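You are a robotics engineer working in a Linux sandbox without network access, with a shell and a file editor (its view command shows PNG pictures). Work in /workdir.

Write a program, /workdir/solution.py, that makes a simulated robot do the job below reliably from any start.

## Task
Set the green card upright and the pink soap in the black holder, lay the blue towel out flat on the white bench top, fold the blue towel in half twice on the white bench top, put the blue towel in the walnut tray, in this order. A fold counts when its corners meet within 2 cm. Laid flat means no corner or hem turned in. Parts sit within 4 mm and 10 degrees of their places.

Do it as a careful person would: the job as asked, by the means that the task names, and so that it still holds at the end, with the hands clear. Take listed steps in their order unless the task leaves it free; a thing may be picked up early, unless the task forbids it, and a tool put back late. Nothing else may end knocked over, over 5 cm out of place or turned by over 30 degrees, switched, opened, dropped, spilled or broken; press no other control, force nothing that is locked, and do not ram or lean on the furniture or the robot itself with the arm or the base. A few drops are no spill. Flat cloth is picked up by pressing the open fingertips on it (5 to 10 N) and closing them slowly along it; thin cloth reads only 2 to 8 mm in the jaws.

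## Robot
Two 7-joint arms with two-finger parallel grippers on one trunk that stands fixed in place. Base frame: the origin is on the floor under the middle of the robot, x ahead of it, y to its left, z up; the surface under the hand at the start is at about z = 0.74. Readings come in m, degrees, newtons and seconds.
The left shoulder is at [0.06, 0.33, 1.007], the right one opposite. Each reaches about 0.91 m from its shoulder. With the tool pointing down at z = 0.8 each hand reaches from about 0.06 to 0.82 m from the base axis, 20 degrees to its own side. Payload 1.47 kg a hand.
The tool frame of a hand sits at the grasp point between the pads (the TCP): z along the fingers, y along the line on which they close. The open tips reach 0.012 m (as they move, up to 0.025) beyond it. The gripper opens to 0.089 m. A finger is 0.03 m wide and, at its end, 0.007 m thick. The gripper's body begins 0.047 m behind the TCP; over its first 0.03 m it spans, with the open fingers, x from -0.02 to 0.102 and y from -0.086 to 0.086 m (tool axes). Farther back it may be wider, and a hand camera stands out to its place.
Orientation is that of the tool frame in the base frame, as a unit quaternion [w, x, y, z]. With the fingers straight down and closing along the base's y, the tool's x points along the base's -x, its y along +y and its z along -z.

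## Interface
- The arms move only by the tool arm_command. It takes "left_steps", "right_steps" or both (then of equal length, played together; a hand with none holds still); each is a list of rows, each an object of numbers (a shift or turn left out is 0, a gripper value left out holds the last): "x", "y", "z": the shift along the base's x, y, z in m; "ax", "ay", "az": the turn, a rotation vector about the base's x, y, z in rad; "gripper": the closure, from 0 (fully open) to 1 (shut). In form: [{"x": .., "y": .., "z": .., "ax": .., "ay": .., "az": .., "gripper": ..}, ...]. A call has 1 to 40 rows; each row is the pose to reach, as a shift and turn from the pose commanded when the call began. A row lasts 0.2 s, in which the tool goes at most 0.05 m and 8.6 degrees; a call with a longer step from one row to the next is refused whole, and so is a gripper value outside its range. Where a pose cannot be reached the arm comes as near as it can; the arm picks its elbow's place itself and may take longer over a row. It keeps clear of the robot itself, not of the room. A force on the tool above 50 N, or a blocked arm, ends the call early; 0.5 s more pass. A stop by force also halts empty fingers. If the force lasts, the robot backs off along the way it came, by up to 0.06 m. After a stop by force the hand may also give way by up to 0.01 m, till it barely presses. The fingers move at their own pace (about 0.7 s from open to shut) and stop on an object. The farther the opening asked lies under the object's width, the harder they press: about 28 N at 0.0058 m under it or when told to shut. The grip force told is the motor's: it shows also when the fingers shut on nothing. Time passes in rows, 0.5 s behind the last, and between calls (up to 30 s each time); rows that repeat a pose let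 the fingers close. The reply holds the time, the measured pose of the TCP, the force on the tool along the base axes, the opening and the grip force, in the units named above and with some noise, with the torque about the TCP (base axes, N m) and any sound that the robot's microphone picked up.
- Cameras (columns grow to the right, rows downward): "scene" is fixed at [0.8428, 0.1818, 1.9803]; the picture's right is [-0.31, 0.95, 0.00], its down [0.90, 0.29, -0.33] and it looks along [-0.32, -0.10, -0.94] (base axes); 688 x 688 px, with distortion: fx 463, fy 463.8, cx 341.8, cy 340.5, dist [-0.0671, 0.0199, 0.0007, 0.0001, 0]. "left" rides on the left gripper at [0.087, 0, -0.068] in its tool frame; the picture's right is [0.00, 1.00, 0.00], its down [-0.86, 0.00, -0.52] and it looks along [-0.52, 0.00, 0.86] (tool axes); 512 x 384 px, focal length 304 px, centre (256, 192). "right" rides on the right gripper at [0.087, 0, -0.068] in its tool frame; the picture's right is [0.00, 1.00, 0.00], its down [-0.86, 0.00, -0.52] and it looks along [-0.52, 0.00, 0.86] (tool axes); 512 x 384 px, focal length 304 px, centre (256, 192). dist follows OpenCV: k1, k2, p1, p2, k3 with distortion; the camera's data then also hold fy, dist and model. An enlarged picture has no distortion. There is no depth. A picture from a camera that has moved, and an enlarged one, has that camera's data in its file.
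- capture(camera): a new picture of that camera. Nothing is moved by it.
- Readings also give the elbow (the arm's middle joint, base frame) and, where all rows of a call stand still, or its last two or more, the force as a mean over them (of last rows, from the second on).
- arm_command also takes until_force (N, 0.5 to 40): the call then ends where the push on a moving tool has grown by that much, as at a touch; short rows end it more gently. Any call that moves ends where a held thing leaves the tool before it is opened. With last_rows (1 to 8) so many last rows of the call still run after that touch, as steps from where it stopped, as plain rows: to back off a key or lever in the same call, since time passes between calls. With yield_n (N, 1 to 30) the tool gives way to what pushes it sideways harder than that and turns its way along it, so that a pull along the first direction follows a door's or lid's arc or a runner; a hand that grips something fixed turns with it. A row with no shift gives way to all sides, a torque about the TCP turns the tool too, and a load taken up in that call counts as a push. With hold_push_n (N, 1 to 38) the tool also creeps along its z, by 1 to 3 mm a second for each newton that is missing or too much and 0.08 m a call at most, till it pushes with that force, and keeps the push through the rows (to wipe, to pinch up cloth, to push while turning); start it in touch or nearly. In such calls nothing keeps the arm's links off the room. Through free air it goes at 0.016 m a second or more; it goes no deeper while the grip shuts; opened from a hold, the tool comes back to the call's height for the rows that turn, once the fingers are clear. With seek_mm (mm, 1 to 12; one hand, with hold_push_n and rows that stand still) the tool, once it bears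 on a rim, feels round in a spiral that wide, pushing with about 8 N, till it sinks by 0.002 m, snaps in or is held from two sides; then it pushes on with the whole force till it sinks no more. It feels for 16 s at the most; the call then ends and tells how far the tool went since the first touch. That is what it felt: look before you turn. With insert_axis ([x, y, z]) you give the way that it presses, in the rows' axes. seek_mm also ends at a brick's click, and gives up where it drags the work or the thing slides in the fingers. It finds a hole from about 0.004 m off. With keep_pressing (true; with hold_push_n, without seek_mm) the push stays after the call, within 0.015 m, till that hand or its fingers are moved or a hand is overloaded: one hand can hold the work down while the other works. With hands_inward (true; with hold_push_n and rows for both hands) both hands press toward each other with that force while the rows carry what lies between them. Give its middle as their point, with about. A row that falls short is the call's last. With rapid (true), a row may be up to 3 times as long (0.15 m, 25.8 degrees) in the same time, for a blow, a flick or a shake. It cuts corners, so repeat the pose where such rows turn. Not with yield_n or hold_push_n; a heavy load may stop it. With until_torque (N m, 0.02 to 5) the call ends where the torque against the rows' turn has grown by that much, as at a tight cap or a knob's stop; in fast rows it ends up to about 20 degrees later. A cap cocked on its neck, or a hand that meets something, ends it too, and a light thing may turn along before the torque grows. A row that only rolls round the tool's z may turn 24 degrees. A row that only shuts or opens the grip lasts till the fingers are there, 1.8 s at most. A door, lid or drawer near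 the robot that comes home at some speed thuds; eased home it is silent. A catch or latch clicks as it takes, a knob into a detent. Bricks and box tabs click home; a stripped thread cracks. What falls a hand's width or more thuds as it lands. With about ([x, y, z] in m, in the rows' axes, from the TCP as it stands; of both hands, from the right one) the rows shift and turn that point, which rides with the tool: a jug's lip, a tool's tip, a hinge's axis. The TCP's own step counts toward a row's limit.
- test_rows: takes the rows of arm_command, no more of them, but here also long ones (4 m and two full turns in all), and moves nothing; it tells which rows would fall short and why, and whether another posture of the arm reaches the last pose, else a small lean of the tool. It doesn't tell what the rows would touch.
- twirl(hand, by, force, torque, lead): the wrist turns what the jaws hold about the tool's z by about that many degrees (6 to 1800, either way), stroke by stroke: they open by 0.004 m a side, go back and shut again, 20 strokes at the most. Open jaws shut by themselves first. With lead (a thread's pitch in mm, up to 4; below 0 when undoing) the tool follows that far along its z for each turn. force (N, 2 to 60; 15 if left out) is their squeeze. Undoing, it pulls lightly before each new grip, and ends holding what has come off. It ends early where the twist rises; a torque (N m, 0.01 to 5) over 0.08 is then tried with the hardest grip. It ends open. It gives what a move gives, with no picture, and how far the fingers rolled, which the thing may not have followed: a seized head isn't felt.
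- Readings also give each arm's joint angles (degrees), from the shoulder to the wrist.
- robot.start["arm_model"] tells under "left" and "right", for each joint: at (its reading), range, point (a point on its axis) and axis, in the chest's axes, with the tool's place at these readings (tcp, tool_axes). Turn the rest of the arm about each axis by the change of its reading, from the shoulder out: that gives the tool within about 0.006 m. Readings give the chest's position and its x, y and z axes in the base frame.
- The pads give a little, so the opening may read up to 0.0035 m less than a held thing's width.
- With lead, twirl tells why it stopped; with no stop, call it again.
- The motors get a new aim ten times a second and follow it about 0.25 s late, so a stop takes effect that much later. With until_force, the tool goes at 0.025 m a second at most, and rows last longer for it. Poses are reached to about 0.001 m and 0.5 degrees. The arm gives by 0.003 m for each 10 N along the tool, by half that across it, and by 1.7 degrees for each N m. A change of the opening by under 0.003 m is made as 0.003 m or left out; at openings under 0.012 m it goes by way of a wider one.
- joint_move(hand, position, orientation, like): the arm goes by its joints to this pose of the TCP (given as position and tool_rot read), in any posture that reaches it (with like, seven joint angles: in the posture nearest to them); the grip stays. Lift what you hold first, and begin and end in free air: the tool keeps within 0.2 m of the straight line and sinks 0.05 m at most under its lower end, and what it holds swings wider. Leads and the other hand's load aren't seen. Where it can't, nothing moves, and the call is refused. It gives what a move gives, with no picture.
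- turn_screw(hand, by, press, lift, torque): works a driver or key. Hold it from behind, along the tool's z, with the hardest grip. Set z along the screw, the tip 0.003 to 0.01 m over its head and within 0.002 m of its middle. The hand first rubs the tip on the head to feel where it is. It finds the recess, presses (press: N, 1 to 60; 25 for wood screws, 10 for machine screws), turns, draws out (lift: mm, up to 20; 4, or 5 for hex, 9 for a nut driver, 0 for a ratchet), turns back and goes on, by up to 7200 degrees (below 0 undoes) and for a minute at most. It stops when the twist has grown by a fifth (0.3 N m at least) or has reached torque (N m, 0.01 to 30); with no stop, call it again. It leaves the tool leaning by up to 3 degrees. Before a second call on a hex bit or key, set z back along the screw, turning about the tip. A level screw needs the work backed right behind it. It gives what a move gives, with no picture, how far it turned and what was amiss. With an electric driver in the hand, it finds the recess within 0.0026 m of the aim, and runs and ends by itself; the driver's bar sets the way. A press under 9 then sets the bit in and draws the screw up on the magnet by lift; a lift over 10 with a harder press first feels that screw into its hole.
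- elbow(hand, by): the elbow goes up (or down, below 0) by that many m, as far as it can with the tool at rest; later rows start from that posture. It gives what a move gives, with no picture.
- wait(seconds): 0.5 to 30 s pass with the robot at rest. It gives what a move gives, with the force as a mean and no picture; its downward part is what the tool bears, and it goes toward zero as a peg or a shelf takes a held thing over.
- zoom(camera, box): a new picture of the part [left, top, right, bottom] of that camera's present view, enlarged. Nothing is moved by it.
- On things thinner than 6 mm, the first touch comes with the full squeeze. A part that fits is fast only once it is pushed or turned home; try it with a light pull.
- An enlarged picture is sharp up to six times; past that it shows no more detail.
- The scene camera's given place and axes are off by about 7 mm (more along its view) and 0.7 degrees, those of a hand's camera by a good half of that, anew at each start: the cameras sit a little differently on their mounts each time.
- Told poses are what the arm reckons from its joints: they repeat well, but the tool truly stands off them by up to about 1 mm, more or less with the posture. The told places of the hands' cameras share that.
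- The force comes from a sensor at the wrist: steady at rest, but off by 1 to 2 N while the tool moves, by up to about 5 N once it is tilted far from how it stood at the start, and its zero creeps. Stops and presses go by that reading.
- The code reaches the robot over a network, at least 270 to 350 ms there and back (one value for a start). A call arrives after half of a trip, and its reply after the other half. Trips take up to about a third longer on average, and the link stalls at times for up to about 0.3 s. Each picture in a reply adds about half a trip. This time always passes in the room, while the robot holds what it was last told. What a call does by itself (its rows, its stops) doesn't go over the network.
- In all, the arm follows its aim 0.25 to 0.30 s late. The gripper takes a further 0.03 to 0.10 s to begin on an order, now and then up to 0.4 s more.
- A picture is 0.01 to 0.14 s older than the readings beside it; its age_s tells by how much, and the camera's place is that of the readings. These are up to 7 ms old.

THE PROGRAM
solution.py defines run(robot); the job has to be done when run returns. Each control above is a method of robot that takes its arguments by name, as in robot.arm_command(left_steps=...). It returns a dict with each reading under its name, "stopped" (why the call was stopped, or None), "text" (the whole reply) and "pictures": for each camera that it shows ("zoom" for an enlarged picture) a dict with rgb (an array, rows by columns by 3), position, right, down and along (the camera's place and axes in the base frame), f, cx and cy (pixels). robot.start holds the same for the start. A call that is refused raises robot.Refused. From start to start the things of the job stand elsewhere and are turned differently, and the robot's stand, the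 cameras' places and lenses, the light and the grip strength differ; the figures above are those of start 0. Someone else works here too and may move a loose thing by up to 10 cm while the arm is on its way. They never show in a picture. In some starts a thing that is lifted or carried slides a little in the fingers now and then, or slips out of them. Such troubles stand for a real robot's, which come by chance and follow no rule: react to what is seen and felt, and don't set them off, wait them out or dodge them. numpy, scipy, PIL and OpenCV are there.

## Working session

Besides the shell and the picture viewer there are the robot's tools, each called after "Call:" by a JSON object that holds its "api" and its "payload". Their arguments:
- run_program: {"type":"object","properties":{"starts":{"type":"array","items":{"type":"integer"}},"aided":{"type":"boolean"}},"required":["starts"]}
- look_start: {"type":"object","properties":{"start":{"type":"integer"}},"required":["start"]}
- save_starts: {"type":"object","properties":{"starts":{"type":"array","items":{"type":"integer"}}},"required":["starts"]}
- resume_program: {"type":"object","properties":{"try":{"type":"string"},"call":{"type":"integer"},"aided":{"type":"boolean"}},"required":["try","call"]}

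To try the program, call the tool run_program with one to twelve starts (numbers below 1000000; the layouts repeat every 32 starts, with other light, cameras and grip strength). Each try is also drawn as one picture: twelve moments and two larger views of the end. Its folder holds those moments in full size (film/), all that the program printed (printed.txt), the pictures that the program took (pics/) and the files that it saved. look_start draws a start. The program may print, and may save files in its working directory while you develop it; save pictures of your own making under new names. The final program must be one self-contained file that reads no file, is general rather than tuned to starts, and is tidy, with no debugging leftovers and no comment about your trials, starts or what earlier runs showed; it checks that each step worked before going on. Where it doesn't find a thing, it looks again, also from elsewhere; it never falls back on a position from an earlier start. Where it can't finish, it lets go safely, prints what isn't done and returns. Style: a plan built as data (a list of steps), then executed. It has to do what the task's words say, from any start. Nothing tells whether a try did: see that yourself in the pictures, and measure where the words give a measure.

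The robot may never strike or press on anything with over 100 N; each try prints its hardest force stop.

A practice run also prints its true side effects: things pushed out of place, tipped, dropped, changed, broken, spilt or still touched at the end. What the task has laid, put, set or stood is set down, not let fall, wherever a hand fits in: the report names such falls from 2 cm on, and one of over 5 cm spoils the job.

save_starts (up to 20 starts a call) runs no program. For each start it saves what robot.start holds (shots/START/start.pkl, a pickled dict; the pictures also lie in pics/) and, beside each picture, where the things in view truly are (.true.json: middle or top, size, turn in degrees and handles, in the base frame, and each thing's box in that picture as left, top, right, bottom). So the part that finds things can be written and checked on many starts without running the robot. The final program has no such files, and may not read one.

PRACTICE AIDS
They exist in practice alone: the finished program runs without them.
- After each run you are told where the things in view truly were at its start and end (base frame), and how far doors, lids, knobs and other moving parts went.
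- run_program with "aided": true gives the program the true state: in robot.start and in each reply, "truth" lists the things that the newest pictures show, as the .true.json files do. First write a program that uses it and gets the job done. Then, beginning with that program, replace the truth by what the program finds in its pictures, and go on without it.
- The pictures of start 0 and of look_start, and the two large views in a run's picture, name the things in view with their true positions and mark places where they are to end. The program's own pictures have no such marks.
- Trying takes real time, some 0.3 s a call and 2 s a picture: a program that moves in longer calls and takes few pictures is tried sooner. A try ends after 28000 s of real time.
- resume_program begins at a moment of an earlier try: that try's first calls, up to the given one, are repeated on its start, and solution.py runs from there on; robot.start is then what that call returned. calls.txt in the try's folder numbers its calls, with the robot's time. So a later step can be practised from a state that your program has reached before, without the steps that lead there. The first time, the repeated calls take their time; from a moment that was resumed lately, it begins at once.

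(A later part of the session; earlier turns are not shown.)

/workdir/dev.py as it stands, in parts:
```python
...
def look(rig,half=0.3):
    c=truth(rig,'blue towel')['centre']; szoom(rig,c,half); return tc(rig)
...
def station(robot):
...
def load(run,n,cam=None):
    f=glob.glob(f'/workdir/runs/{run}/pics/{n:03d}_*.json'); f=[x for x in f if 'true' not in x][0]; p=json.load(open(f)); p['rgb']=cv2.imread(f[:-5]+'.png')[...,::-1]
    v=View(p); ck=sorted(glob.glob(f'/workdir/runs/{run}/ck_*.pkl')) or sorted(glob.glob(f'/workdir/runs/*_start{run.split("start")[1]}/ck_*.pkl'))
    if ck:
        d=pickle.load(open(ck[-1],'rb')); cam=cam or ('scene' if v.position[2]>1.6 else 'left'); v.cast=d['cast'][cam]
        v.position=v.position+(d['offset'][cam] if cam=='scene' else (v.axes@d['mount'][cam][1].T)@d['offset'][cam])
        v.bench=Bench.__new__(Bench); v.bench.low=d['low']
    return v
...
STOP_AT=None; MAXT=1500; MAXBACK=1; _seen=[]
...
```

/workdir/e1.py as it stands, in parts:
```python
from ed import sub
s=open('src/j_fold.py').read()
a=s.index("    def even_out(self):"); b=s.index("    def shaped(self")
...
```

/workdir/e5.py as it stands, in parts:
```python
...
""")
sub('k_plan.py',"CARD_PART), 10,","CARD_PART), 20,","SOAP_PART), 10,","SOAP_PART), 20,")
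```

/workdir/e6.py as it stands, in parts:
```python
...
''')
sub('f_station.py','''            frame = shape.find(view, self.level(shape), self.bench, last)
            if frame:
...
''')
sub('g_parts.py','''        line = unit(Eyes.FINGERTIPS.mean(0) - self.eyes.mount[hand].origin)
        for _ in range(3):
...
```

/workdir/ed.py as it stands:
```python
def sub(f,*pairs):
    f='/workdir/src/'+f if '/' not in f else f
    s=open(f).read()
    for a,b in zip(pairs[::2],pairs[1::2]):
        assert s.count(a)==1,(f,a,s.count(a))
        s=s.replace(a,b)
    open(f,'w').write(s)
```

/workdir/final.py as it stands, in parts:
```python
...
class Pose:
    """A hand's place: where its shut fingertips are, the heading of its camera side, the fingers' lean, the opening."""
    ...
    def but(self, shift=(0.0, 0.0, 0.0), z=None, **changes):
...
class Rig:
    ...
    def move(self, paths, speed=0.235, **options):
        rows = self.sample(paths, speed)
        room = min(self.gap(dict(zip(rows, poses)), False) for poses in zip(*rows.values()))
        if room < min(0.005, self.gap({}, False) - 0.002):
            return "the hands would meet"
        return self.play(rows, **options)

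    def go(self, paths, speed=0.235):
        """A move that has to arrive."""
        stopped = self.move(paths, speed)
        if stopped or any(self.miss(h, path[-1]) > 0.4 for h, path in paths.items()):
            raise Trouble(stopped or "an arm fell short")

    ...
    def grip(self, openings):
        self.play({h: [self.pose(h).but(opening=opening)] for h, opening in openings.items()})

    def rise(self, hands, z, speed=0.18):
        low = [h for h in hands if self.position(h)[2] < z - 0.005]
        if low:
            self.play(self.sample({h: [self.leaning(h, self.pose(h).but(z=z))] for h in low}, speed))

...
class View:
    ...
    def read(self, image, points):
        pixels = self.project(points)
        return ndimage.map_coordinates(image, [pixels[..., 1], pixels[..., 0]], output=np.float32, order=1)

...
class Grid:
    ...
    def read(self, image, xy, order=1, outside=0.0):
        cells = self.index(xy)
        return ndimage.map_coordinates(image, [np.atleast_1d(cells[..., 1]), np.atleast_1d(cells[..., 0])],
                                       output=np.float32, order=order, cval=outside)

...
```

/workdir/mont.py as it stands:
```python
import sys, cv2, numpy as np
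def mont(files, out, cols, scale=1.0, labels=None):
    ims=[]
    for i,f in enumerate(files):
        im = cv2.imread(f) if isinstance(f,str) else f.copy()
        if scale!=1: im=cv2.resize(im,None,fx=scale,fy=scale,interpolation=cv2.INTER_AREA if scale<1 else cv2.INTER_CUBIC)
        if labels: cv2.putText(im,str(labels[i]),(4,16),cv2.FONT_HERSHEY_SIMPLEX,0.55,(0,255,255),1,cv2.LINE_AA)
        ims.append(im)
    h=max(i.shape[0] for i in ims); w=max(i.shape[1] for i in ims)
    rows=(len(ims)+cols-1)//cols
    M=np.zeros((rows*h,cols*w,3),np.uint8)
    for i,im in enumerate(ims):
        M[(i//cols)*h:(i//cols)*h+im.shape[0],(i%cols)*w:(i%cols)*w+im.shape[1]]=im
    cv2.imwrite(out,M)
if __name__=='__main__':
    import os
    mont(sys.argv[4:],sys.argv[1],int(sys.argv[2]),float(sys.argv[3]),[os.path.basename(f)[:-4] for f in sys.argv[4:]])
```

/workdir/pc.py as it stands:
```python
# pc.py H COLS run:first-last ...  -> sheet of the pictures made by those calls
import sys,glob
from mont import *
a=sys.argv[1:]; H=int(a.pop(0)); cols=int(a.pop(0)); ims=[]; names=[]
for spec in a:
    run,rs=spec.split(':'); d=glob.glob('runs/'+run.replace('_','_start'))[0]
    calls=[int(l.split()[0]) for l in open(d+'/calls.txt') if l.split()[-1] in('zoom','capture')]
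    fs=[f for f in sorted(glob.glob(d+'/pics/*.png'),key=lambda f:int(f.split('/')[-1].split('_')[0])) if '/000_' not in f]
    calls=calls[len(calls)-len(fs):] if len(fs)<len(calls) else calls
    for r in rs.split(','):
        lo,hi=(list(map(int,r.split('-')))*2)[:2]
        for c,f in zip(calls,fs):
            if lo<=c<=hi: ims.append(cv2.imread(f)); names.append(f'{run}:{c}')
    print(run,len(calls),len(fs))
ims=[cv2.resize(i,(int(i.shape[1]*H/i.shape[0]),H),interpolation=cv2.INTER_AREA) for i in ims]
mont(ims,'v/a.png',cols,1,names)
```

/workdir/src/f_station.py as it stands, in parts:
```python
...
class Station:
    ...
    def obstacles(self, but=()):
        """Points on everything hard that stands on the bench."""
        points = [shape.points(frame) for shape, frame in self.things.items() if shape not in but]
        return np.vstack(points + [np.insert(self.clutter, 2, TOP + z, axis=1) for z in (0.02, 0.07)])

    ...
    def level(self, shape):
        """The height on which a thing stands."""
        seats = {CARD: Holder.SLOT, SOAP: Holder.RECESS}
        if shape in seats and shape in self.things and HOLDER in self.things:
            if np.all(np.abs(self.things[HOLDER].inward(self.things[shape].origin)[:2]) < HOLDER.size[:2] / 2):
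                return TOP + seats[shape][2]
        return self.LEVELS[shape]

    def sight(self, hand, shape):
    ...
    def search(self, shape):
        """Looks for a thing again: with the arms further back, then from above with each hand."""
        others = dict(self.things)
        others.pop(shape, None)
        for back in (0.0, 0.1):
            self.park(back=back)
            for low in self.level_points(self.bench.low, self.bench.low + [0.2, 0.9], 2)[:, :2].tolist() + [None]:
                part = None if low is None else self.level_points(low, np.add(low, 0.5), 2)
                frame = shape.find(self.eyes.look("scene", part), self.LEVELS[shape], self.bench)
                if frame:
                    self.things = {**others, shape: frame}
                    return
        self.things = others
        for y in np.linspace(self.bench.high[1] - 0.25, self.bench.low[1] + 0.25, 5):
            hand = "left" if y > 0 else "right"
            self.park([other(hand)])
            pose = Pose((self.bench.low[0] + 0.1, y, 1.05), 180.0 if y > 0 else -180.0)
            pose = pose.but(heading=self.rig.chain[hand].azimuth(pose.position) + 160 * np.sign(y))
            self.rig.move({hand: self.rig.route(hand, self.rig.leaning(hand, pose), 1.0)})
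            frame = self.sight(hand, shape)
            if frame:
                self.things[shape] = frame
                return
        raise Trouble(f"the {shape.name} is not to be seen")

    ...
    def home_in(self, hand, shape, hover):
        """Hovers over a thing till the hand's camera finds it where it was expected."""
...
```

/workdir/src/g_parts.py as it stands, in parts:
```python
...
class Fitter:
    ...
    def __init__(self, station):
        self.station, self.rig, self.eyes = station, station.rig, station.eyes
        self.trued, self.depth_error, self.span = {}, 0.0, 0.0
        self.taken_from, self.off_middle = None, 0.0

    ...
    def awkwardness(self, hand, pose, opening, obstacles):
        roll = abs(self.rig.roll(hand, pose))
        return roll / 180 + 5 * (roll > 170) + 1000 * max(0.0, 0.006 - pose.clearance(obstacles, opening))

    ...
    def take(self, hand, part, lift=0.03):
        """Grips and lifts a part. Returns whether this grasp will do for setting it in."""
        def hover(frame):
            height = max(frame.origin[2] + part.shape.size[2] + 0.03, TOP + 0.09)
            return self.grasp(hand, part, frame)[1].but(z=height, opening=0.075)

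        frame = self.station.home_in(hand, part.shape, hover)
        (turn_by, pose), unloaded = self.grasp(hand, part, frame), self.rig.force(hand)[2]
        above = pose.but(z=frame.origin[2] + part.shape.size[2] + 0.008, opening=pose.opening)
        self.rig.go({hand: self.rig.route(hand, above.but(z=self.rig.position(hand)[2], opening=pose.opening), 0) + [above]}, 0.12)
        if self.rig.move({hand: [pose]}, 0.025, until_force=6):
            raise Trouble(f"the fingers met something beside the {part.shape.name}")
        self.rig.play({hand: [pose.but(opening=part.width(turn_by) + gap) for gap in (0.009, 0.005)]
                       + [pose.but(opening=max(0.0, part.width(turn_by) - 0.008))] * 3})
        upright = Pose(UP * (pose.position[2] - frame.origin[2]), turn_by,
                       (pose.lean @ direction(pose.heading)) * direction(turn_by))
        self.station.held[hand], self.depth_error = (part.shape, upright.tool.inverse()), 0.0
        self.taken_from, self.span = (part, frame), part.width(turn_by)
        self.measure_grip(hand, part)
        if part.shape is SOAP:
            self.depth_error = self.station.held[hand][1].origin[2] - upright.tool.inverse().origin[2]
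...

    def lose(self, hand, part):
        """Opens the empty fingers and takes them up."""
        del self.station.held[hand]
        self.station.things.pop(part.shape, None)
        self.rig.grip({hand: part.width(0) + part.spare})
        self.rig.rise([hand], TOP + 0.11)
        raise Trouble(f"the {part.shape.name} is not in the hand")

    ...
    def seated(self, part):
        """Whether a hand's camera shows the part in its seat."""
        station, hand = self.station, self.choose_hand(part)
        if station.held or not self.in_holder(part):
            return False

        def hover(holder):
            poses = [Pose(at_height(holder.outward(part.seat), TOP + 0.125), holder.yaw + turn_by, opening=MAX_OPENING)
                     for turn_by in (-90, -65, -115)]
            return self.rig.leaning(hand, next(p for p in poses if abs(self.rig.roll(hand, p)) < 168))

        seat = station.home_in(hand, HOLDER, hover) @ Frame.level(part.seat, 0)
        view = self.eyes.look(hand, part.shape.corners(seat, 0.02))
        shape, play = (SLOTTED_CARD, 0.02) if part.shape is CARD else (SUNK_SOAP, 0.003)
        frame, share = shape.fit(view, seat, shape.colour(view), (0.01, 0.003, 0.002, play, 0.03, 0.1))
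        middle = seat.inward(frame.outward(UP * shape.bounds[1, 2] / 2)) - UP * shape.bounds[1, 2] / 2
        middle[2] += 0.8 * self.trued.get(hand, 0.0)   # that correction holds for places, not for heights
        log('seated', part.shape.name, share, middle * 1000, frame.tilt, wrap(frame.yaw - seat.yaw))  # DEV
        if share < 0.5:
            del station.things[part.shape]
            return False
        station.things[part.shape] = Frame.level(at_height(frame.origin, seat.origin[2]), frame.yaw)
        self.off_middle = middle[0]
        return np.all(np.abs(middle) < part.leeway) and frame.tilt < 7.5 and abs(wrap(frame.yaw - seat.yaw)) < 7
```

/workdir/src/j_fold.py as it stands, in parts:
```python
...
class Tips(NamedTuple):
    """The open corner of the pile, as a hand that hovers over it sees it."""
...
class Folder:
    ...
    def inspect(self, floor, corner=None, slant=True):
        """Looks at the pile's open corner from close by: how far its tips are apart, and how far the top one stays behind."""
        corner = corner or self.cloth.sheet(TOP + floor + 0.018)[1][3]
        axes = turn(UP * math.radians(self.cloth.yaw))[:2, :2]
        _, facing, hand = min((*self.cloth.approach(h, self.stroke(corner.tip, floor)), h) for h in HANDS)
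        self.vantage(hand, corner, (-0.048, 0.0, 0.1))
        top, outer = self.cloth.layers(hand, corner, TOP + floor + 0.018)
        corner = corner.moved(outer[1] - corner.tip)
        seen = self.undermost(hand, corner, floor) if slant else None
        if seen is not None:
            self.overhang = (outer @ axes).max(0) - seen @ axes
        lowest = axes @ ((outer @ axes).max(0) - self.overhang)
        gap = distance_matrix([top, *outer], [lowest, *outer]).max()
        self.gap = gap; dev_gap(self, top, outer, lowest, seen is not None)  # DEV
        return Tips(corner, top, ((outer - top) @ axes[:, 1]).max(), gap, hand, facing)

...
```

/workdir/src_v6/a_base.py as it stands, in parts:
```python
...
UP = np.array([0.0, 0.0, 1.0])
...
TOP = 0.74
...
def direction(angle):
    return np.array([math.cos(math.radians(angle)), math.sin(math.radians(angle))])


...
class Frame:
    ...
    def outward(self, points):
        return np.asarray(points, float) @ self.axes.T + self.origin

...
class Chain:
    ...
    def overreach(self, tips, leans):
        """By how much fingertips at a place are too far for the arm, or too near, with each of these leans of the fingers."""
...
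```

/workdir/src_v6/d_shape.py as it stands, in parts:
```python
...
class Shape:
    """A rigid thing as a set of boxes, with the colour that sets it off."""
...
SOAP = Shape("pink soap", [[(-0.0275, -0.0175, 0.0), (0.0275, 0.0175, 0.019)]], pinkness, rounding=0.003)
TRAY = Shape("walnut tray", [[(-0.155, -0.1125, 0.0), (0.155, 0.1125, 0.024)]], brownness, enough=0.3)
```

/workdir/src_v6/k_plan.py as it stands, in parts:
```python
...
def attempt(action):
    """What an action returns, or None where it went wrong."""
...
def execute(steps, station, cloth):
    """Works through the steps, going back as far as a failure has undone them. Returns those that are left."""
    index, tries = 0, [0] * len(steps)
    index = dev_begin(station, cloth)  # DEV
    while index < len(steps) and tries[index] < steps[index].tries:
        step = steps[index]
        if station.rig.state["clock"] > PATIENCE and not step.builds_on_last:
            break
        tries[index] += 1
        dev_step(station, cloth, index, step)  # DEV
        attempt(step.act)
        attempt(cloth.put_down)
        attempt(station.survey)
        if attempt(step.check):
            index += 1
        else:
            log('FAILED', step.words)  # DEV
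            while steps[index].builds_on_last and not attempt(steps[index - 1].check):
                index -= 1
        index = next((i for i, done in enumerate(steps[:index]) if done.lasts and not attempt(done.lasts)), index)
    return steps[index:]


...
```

```bash
cd /workdir; python3 pc.py 400 4 142_161:26-49 >/dev/null; cat runs/142_start161/calls.txt | sed -n 18,36p | cut -c1-200; cat runs/138_start137/log.txt | tail -20; sed -n 140,260p src/b_rig.py
```

```text
18 35.7 s arm_command
19 36.0 s zoom
20 38.7 s arm_command
21 39.0 s zoom
22 40.9 s arm_command
23 43.4 s arm_command
24 45.5 s arm_command
25 45.8 s zoom
26 48.0 s arm_command
27 49.9 s arm_command
28 52.3 s arm_command
29 52.7 s zoom
30 53.4 s zoom
31 54.1 s zoom
32 54.7 s zoom
33 55.2 s zoom
34 55.7 s zoom
35 56.2 s capture
36 60.9 s arm_command
  load green card 0.5 lean [0. 0.] left
lowered 3.5 [-0.061   0.6049 -0.6002] [1.  0.4 0.5] stopped in row 4 (le
  survey {'tray': [530, -5], 'card': [485, 617], 'lder': [454, 617], 'soap': [481, 728]}
seated green card 1.0 [-0.5552 -1.4399  4.7779] 1.085142491304139 -0.23663550401420252
FAILED set the green card upright in the black holder
[311 rt274] CK 167 STEP 1 set the green card upright in the 
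in hand 0.8032786885245902 [ 0.8636  0.2978 63.9308] [-0.9798  0.0568  0.1712]
  load green card 0.2 lean [0. 0.] left
lowered 3.5 [ 0.1638 -0.3823  0.0998] [0.6 0.9 0.3] stopped in row 4 (le
  survey {'tray': [530, -5], 'card': [484, 617], 'lder': [453, 617], 'soap': [481, 728]}
seated green card 1.0 [-1.6412 -1.5559  4.9982] 1.048002154839445 -0.17442683968769757
FAILED set the green card upright in the black holder
[344 rt302] CK 186 STEP 1 set the green card upright in the 
in hand 0.8813559322033898 [-0.542  -0.1605 63.8004] [-0.5516 -0.0356  0.1152]
  load green card -0.2 lean [0. 0.] left
lowered 3.5 [ 0.0626  0.4732 -0.3995] [1.  0.4 0.2] stopped in row 4 (le
  survey {'tray': [530, -5], 'card': [484, 616], 'lder': [453, 617], 'soap': [481, 728]}
seated green card 1.0 [-0.4718 -1.4335  4.8793] 1.0506946488597577 -0.1704738232958789
FAILED set the green card upright in the black holder
[382 rt331] END ['set the green card upright in the black holder', 'set the pink soap in the black holder', 'lay the blue towel out flat', 'fold the blue towel in half', 'fold the blue towel in half again', 'put the blue towel in the walnut tray']
            goals = {h: p[min(leg, len(p) - 1)] for h, p in paths.items()}
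            count = 1
            for h, goal in goals.items():
                half = self.between(h, last[h], goal, 0.5)
                spin = 2 * math.hypot(half.heading - last[h].heading, np.linalg.norm(half.lean - last[h].lean))
                shift = np.linalg.norm(goal.position - last[h].position) + TIPS * math.radians(spin) * 0.5
                count = max(count, math.ceil(shift / min(0.2 * speed, 0.045)), math.ceil(spin / 7.5))
            for h, goal in goals.items():
                rows[h] += [self.between(h, last[h], goal, (i + 1) / count) for i in range(count)]
            last = goals
        return rows

    @staticmethod
    def row(pose, tool):
        values = np.r_[pose.tcp - tool.origin, turn_vector(pose.axes @ tool.axes.T)]
        row = dict(zip(("x", "y", "z", "ax", "ay", "az"), values.tolist()))
        if pose.opening is not None:
            row["gripper"] = float(np.clip(1.0 - pose.opening / MAX_OPENING, 0.0, 1.0))
        return row

    def miss(self, hand, pose):
        """How far the hand is from a pose, in rows."""
        tool = self.tool(hand)
        spin = np.degrees(np.linalg.norm(turn_vector(pose.axes @ tool.axes.T)))
        return max(np.linalg.norm(pose.tcp - tool.origin) / 0.05, spin / 8.6)

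    def play(self, rows, **options):
        """Sends poses as rows, in as few calls as may be. Returns why the arms stopped, or None."""
        rows = {h: list(poses) for h, poses in rows.items()}
        while all(rows.values()):
            gap = max(self.miss(h, poses[0]) for h, poses in rows.items())
            if gap > 1.8:
                return "an arm fell short"
            steps = {}
            for h, poses in rows.items():
                if gap > 0.98:
                    poses.insert(0, self.between(h, self.pose(h), poses[0], 0.5))
                tool = self.tool(h)
                near = takewhile(lambda p: np.linalg.norm(turn_vector(p.axes @ tool.axes.T)) < 2.8, poses[:40])
                steps[h] = [self.row(pose, tool) for pose in near]
            count = min(len(s) for s in steps.values())
            reply = self.call("arm_command", **{h + "_steps": s[:count] for h, s in steps.items()}, **options)
            if reply["stopped"]:
                for hand in rows:
                    if f"({hand} hand): the held thing left" in reply["stopped"]:
                        self.loads.pop(hand, None)
                return reply["stopped"]
            rows = {h: poses[count:] for h, poses in rows.items()}
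        return None

    def move(self, paths, speed=0.235, **options):
        rows = self.sample(paths, speed)
        room = min(self.gap(dict(zip(rows, poses)), False) for poses in zip(*rows.values()))
        if room < min(0.005, self.gap({}, False) - 0.002):
            return "the hands would meet"
        return self.play(rows, **options)

    def go(self, paths, speed=0.235):
        """A move that has to arrive."""
        stopped = self.move(paths, speed)
        if stopped or any(self.miss(h, path[-1]) > 0.4 for h, path in paths.items()):
            raise Trouble(stopped or "an arm fell short")

    def route(self, hand, goal, height):
        """Up to a safe height, over, and down to the goal."""
        start, goal = self.pose(hand), self.leaning(hand, goal)
        if np.linalg.norm((goal.position - start.position)[:2]) < 0.012 and abs(wrap(goal.heading - start.heading)) < 6:
            return [goal] * 3
        return [self.leaning(hand, start.but(z=max(height, start.position[2]))),
                self.leaning(hand, goal.but(z=max(height, goal.position[2]), opening=goal.opening)), goal]

    def travel(self, goals, height=TOP + 0.13):
        self.go({h: self.route(h, goal, height) for h, goal in goals.items()})

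    def grip(self, openings):
        self.play({h: [self.pose(h).but(opening=opening)] for h, opening in openings.items()})

    def rise(self, hands, z, speed=0.18):
        low = [h for h in hands if self.position(h)[2] < z - 0.005]
        if low:
            self.play(self.sample({h: [self.leaning(h, self.pose(h).but(z=z))] for h in low}, speed))

    def raise_elbows(self, hands):
        for hand in hands:
            if abs(np.sin(np.radians(self.joints(hand)[1:3])).prod()) > 0.22:
                self.call("elbow", hand=hand, by=0.3)

    def unwind(self, hand, pose):
        """Goes to a pose by the joints, ending with the elbow up."""
        self.rise([hand], TOP + 0.18)
        if self.position(hand)[2] < TOP + 0.14:
            self.call("elbow", hand=hand, by=0.3)
            self.rise([hand], TOP + 0.18)
        if TOP + 0.06 < self.position(hand)[2] < TOP + 0.14:
            self.move({hand: [self.between(hand, self.pose(hand), pose, 0.5)]})
        if self.position(hand)[2] < TOP + 0.1:
            raise Trouble(f"the {hand} hand cannot rise")
        joints = self.chain[hand].solve(pose.tcp, pose.axes)
        x, y, z, w = Rotation.from_matrix(pose.axes).as_quat().tolist()
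        try:
            self.call("joint_move", hand=hand, position=pose.tcp.tolist(), orientation=[w, x, y, z],
                      like=np.degrees(joints).tolist())
        except self.robot.Refused:
            self.move({hand: [pose]})
```

View /workdir/v/a.png

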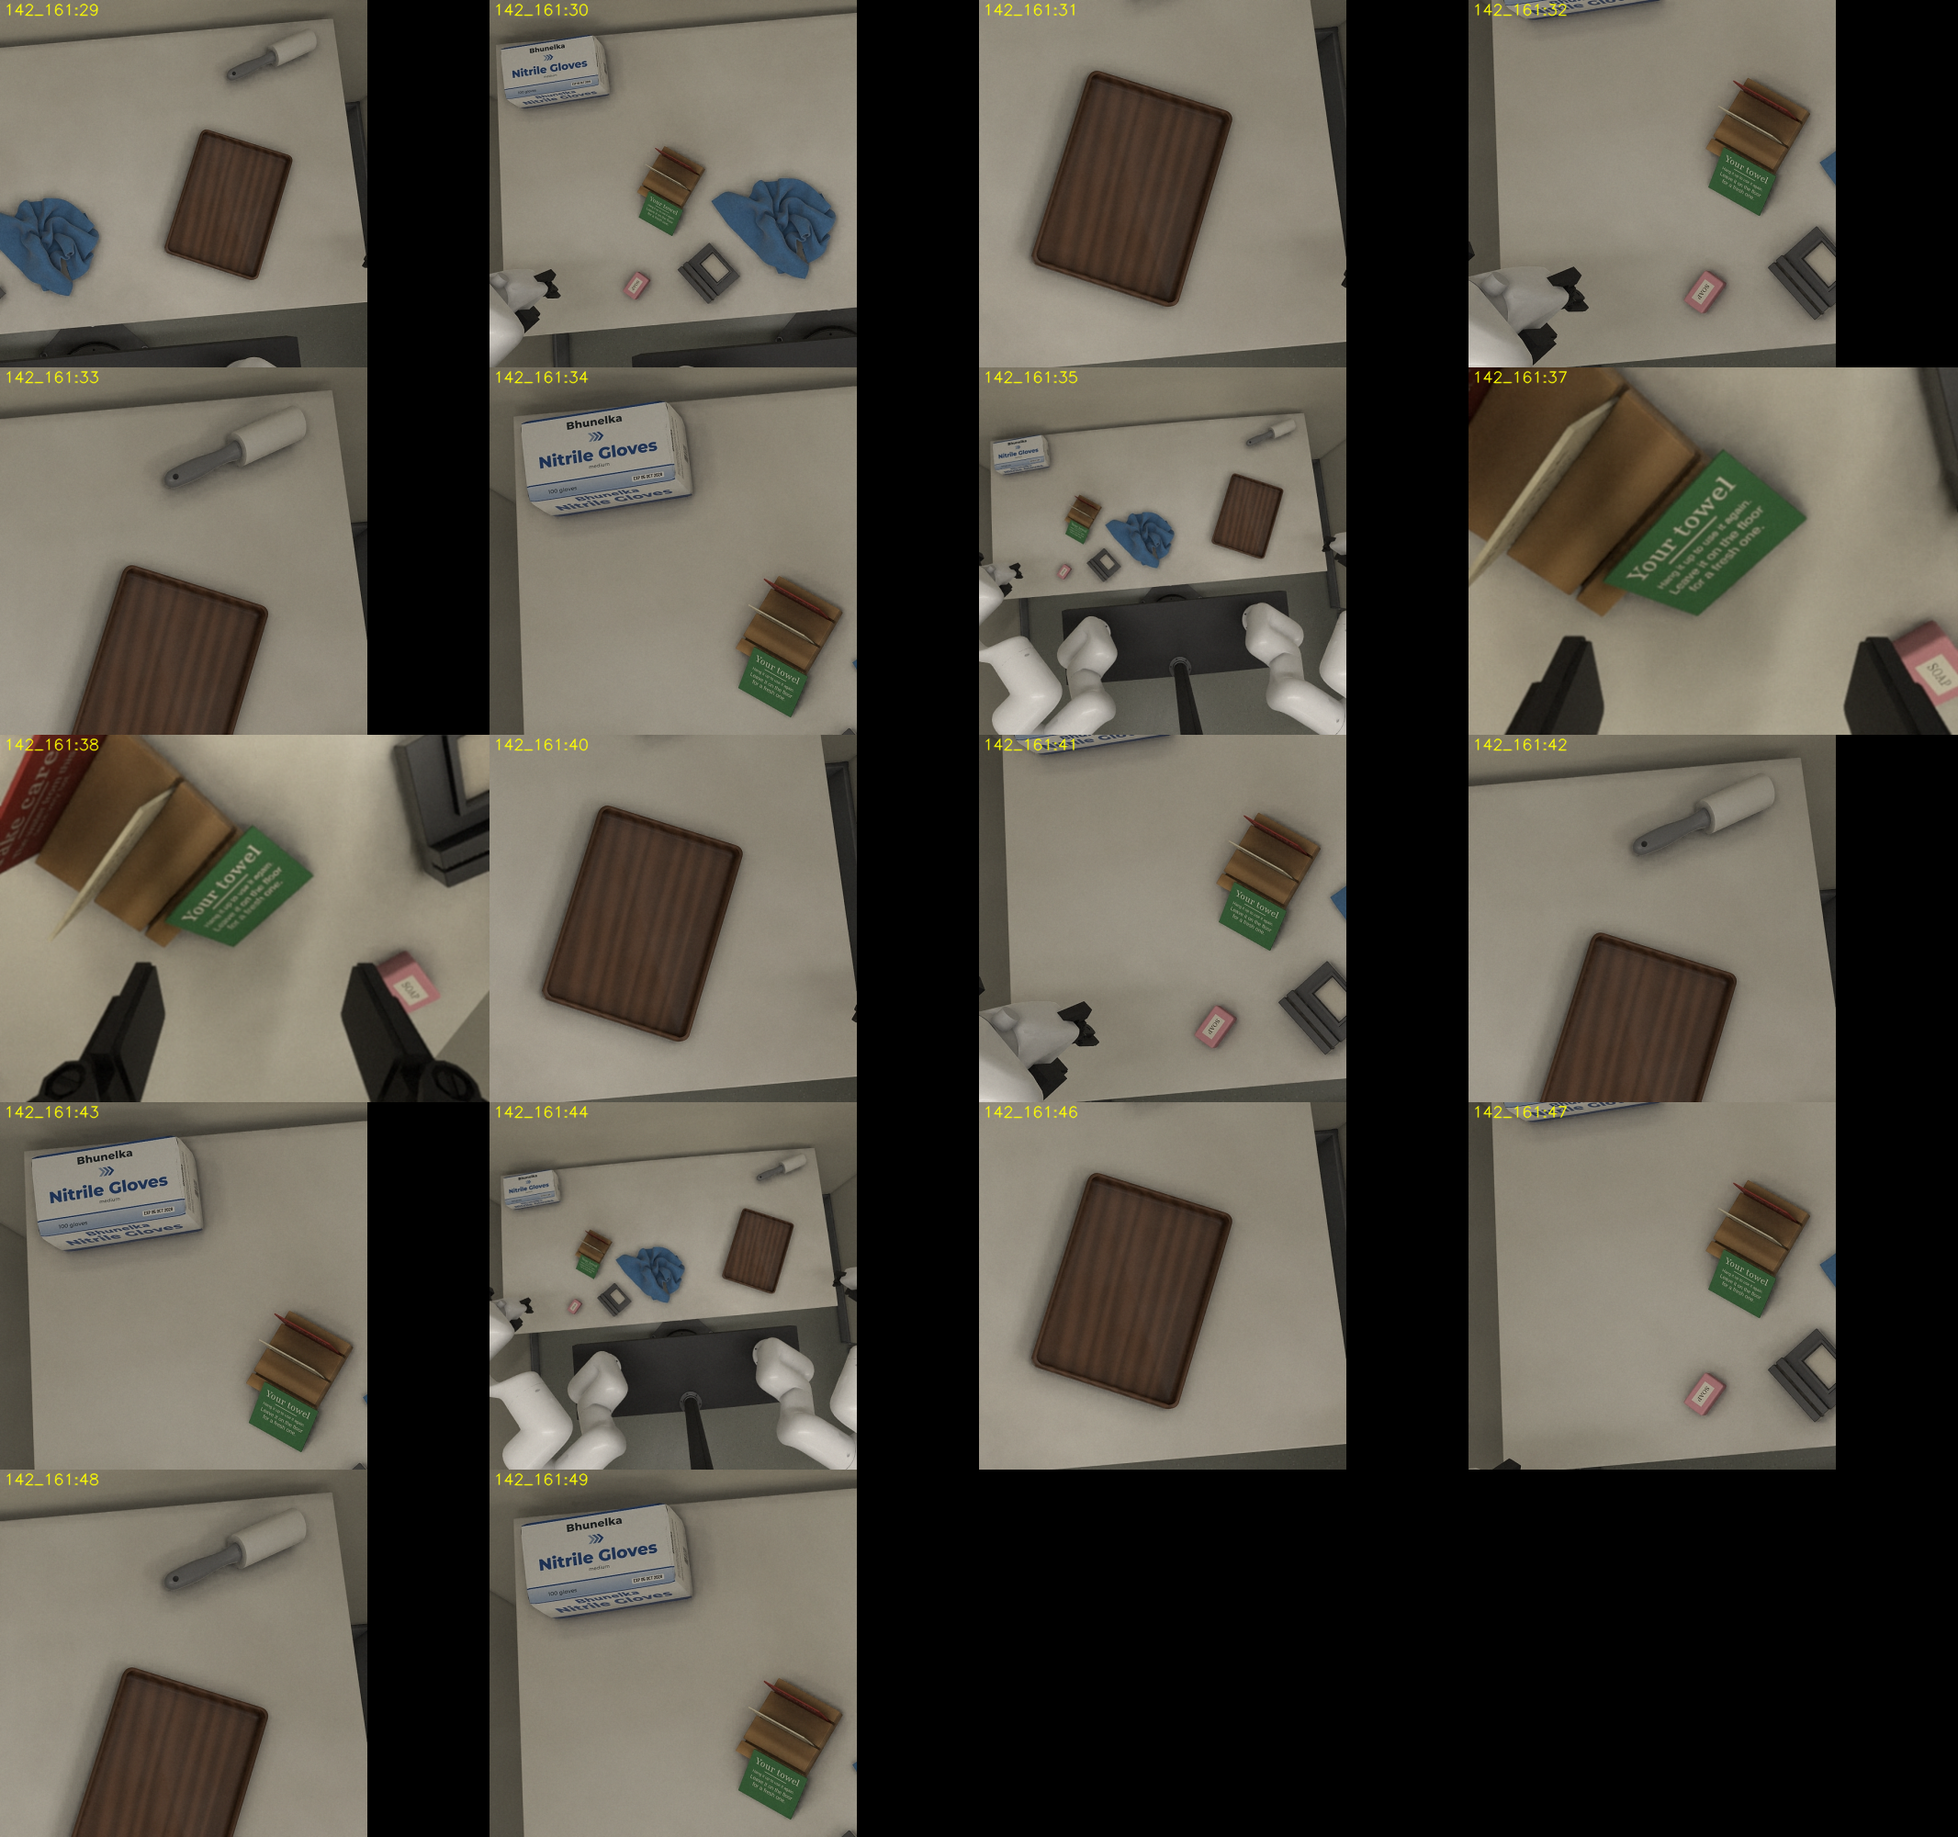

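```bash
cd /workdir; cat > e2.py <<'EOF'
from ed import sub
sub('d_shape.py','''TRAY = Shape("walnut''','''SOAP_ON_EDGE = Shape("pink soap", [[(-0.0275, -0.0095, 0.0), (0.0275, 0.0095, 0.035)]], pinkness, rounding=0.003)
TRAY = Shape("walnut''')
sub('f_station.py','''        return self.LEVELS[shape]
''','''        return self.LEVELS.get(shape, TOP)
''','''self.eyes.look("scene", part), self.LEVELS[shape], self.bench)''','''self.eyes.look("scene", part), self.LEVELS.get(shape, TOP), self.bench)''')
sub('g_parts.py','''        frame = self.station.home_in(hand, part.shape, hover)
        (turn_by''','''        try:
            frame = self.station.home_in(hand, part.shape, hover)
        except Trouble:
            if part.shape is SOAP:
                self.lay_over(hand)
            raise
        (turn_by''',
'''    def lose(self, hand, part):''','''    def lay_over(self, hand):
        """Takes soap that has landed on its edge by its ends, and tips it onto its face."""
        def tipped(pose):
            return pose.but(UP * 0.005, lean=48 * direction(pose.heading))

        def cost(pose):
            return (self.awkwardness(hand, tipped(pose), pose.opening, self.station.obstacles([SOAP, SOAP_ON_EDGE]))
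                    + 100 * self.rig.chain[hand].overreach(pose.position, tipped(pose).lean))

        def grasp(frame):
            return min((Pose(frame.outward(UP * 0.014), frame.yaw + turn_by, opening=0.072) for turn_by in (90, 270)), key=cost)

        try:
            pose = grasp(self.station.home_in(hand, SOAP_ON_EDGE, lambda at: grasp(at).but(z=TOP + 0.1, opening=0.075)))
        finally:
            self.station.things.pop(SOAP_ON_EDGE, None)
        self.rig.go({hand: [pose.but(z=TOP + 0.045, opening=pose.opening)]}, 0.1)
        if not self.rig.move({hand: [pose]}, 0.025, until_force=6):
            self.rig.grip({hand: 0.047})
            self.rig.move({hand: [pose.but(UP * 0.005), tipped(pose)]}, 0.05)
            self.rig.grip({hand: pose.opening})
        self.rig.rise([hand], TOP + 0.13)

    def lose(self, hand, part):''',
'''        self.taken_from, self.off_middle = None, 0.0''','''        self.taken_from, self.off_middle, self.last_seen = None, 0.0, {}''',
'''        self.off_middle = middle[0]
        return np.all(np.abs(middle) < part.leeway) and''','''        steady = np.linalg.norm((middle - self.last_seen.get(part, np.inf))[1:]) < 0.001   # the same after a new try is the camera's error
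        self.off_middle, self.last_seen[part] = middle[0], middle
        leeway = np.multiply(part.leeway, (1.0, 1.5, 1.5) if steady else 1.0)
        return np.all(np.abs(middle) < leeway) and''')
sub('k_plan.py','''        if attempt(step.check):
            index += 1
        else:
''','''        if attempt(step.check):
            print(f"{station.rig.state['clock']:.0f} s, done: {step.words}")
            index += 1
        else:
            print(f"{station.rig.state['clock']:.0f} s, not yet: {step.words}")
''')
sub('j_fold.py','''        return Tips(corner, top,''','''        if slant:
            print(f"the corners look {gap * 1000:.0f} mm apart")
        return Tips(corner, top,''')
EOF
python3 e2.py; python3 build.py; python3 chk.py; grep -n "def overreach" -A14 src/a_base.py; cat > solution.py <<'EOF'
exec(open('/workdir/dev.py').read())
MAXT=420; MAXBACK=2; STOP_AT=3; CK='142_start190/ck_53'
EOF
```

```text
2393 lines
undefined set()
unused []
unused stores {'_'} set()
longest 144
132:    def overreach(self, tips, leans):
133-        """By how much fingertips at a place are too far for the arm, or too near, with each of these leans of the fingers."""
134-        leans = np.radians(leans)
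135-        size = np.linalg.norm(leans, axis=-1, keepdims=True)
136-        offset = tips - self.shoulder
137-        along = np.concatenate([leans * np.sinc(size / np.pi), -np.cos(size)], -1) @ offset
138-        wrist = np.hypot(along - 0.272, np.sqrt(offset @ offset - along ** 2) - 0.076)
139-        return np.abs(wrist - np.clip(wrist, 0.165, 0.625))
140-
141-    def solve(self, position, axes, seed=None):
142-        """Elbow-up joint angles for a pose, or None."""
143-        if seed is None:
144-            azimuth = self.azimuth(position)
145-            roll = self.spin * wrap(azimuth - angle_of(axes[:, 0]))
146-            seed = np.radians([self.spin * azimuth, 20.0, 0.0, 100.0, 0.0, 80.0, roll])
```

Call:
{"api": "resume_program", "payload": {"try": "142_start190", "call": 53, "aided": true}}

```text
start 190: the program ran to its end; ended at 386 s after 137 calls; force stops 0; side effects: none; picture: runs/144_start190/film.png
truly, at the start (base frame, m): black holder middle [0.601, 0.288, 0.755], turned 0.0 degrees; green card middle [0.702, 0.144, 0.783], turned -77.0 degrees; pink soap middle [0.624, 0.086, 0.749], turned 96.0 degrees; blue towel middle [0.632, -0.125, 0.76], its own corners [[0.55, -0.134, 0.743], [0.67, -0.222, 0.743], [0.744, 0.018, 0.744], [0.517, -0.14, 0.77]], 29% lying open; white bench top top [0.779, -0.15, 0.74], turned -90.0 degrees; tray top [0.691, -0.532, 0.745], turned -66.0 degrees; walnut tray middle [0.691, -0.532, 0.752], turned -66.0 degrees
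truly, at the end (base frame, m): black holder middle [0.601, 0.288, 0.755], turned 0.0 degrees; green card middle [0.601, 0.321, 0.791], turned 0.0 degrees; pink soap middle [0.602, 0.27, 0.765], turned 0.0 degrees; blue towel middle [0.632, -0.125, 0.76], its own corners [[0.55, -0.134, 0.743], [0.67, -0.222, 0.743], [0.744, 0.018, 0.744], [0.517, -0.14, 0.77]], 29% lying open; white bench top top [0.779, -0.15, 0.74], turned -90.0 degrees; tray top [0.691, -0.532, 0.745], turned -66.0 degrees; cream card middle [0.742, 0.153, 0.783], turned -76.0 degrees; oak card rack middle [0.742, 0.153, 0.751], turned -76.0 degrees; red card middle [0.783, 0.164, 0.783], turned -76.0 degrees
trouble: the pink soap does not stay in view
248 s, not yet: set the pink soap in the black holder
trouble: the pink soap does not stay in view
340 s, not yet: set the pink soap in the black holder
385 s, done: set the pink soap in the black holder
```

```bash
cd /workdir; cat runs/144_start190/log.txt; ls runs/144_start190/pics | grep -v json | tr '\n' ' '; cut -c1-60 runs/144_start190/calls.txt | sed -n 45,118p | tr '\n' ';'; python3 - <<'EOF'
import glob,json
last=None
for f in sorted(glob.glob('runs/144_start190/pics/*.true.json')):
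    T=json.load(open(f)); T=T if isinstance(T,list) else T.get('things',T)
    for t in T:
        if t['name']=='pink soap':
            s={k:v for k,v in t.items() if k not in('box','name')}
            if s!=last: print(f[-22:],s)
            last=s
EOF
```

```text
resumed /workdir/runs/142_start190/ck_53.pkl
[108 rt61] CK 53 STEP 2 set the pink soap in the black hol
true up 0.060622899392948994 [-0.2712  0.0145  0.    ]
TROUBLE the pink soap does not stay in view
  survey {'tray': [697, -534], 'lder': [601, 288], 'card': [600, 322]}
FAILED set the pink soap in the black holder
[248 rt145] CK 119 STEP 2 set the pink soap in the black hol
TROUBLE the pink soap does not stay in view
  survey {'tray': [697, -534], 'lder': [601, 288], 'card': [600, 322], 'soap': [628, 182]}
FAILED set the pink soap in the black holder
[340 rt205] CK 167 STEP 2 set the pink soap in the black hol
in hand 0.9171675461989183 [-3.4371  0.8843 29.5482] [ 0.9995 -0.0431 -0.0157]
  load pink soap 0.9 lean [0. 0.] left
in hand 0.8535051785982573 [-1.4998  1.0517 27.4019] [ 0.7959 -0.5144  0.0375]
   err(tool axes) held [-0.7407  1.1178 -2.2441] holder [-0.7842  0.1853 -0.0014]
lowered 3.5 [-0.2188 -0.0654  5.2391] [-1.1  0.2 -0.7] stopped in row 5 (le
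lowered 10.0 [-0.0438  0.2128  2.7359] [-4.5  0.6  7.4] None
  survey {'tray': [697, -534], 'lder': [601, 289], 'card': [601, 322], 'soap': [603, 270]}
seated pink soap 1.0 [ 0.7499 -0.4792  2.2673] 0.21312966989210808 0.14928342166069797
[385 rt235] CK 190 STEP 3 lay the blue towel out flat
STOPPED
070_zoom.png 072_zoom.png 075_zoom.png 077_zoom.png 078_left.png 083_zoom.png 084_zoom.png 088_zoom.png 089_left.png 093_zoom.png 094_zoom.png 098_zoom.png 099_left.png 103_zoom.png 104_zoom.png 108_zoom.png 109_left.png 113_zoom.png 114_zoom.png 117_zoom.png 119_left.png 122_zoom.png 123_zoom.png 127_zoom.png 128_left.png 131_zoom.png 133_zoom.png 135_zoom.png 145_zoom.png 146_zoom.png 147_zoom.png 148_zoom.png 151_zoom.png 152_left.png 154_zoom.png 155_zoom.png 157_zoom.png 158_left.png 161_zoom.png 162_zoom.png 164_zoom.png 165_left.png 167_zoom.png 168_zoom.png 171_zoom.png 172_left.png 174_zoom.png 175_zoom.png 177_zoom.png 178_left.png 181_zoom.png 182_zoom.png 184_zoom.png 185_left.png 187_zoom.png 188_zoom.png 191_zoom.png 201_zoom.png 202_zoom.png 204_zoom.png 208_zoom.png 212_zoom.png 213_zoom.png 223_zoom.png 224_zoom.png 226_zoom.png 227_zoom.png 45 93.9 s arm_command;46 95.8 s arm_command;47 98.0 s arm_command;48 98.3 s zoom;49 100.5 s arm_command;50 102.5 s arm_command;51 107.0 s arm_command;52 107.3 s zoom;53 108.0 s zoom;54 112.1 s arm_command;55 112.5 s zoom;56 118.5 s arm_command;57 118.8 s zoom;58 122.6 s arm_command;59 122.9 s zoom;60 123.5 s capture;61 129.2 s arm_command;62 131.9 s arm_command;63 133.6 s joint_move;64 133.9 s zoom;65 134.4 s zoom;66 140.0 s arm_command;67 142.4 s arm_command;68 142.8 s zoom;69 143.4 s capture;70 149.2 s arm_command;71 151.0 s arm_command;72 151.3 s zoom;73 151.8 s zoom;74 158.2 s arm_command;75 160.5 s arm_command;76 160.8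 s zoom;77 161.4 s capture;78 167.1 s arm_command;79 169.2 s arm_command;80 169.5 s zoom;81 170.0 s zoom;82 175.4 s arm_command;83 177.7 s arm_command;84 178.0 s zoom;85 178.7 s capture;86 184.5 s arm_command;87 187.1 s arm_command;88 187.5 s zoom;89 188.0 s zoom;90 194.4 s arm_command;91 196.7 s arm_command;92 197.1 s zoom;93 197.7 s capture;94 204.2 s arm_command;95 206.1 s arm_command;96 206.5 s zoom;97 207.0 s zoom;98 213.3 s arm_command;99 215.6 s arm_command;100 215.8 s zoom;101 216.5 s capture;102 222.3 s arm_command;103 224.2 s arm_command;104 224.6 s zoom;105 225.1 s zoom;106 229.3 s arm_command;107 229.6 s zoom;108 231.3 s arm_command;109 233.6 s arm_command;110 235.1 s arm_command;111 237.7 s arm_command;112 239.2 s arm_command;113 241.6 s arm_command;114 245.5 s arm_command;115 247.6 s joint_move;116 247.9 s zoom;117 248.6 s zoom;118 249.2 s zoom;
```

```bash
cd /workdir; python3 pc.py 330 6 144_190:104-119 144_190:121-128 144_190:152-182 >/dev/null
```

```text
(no output)
```

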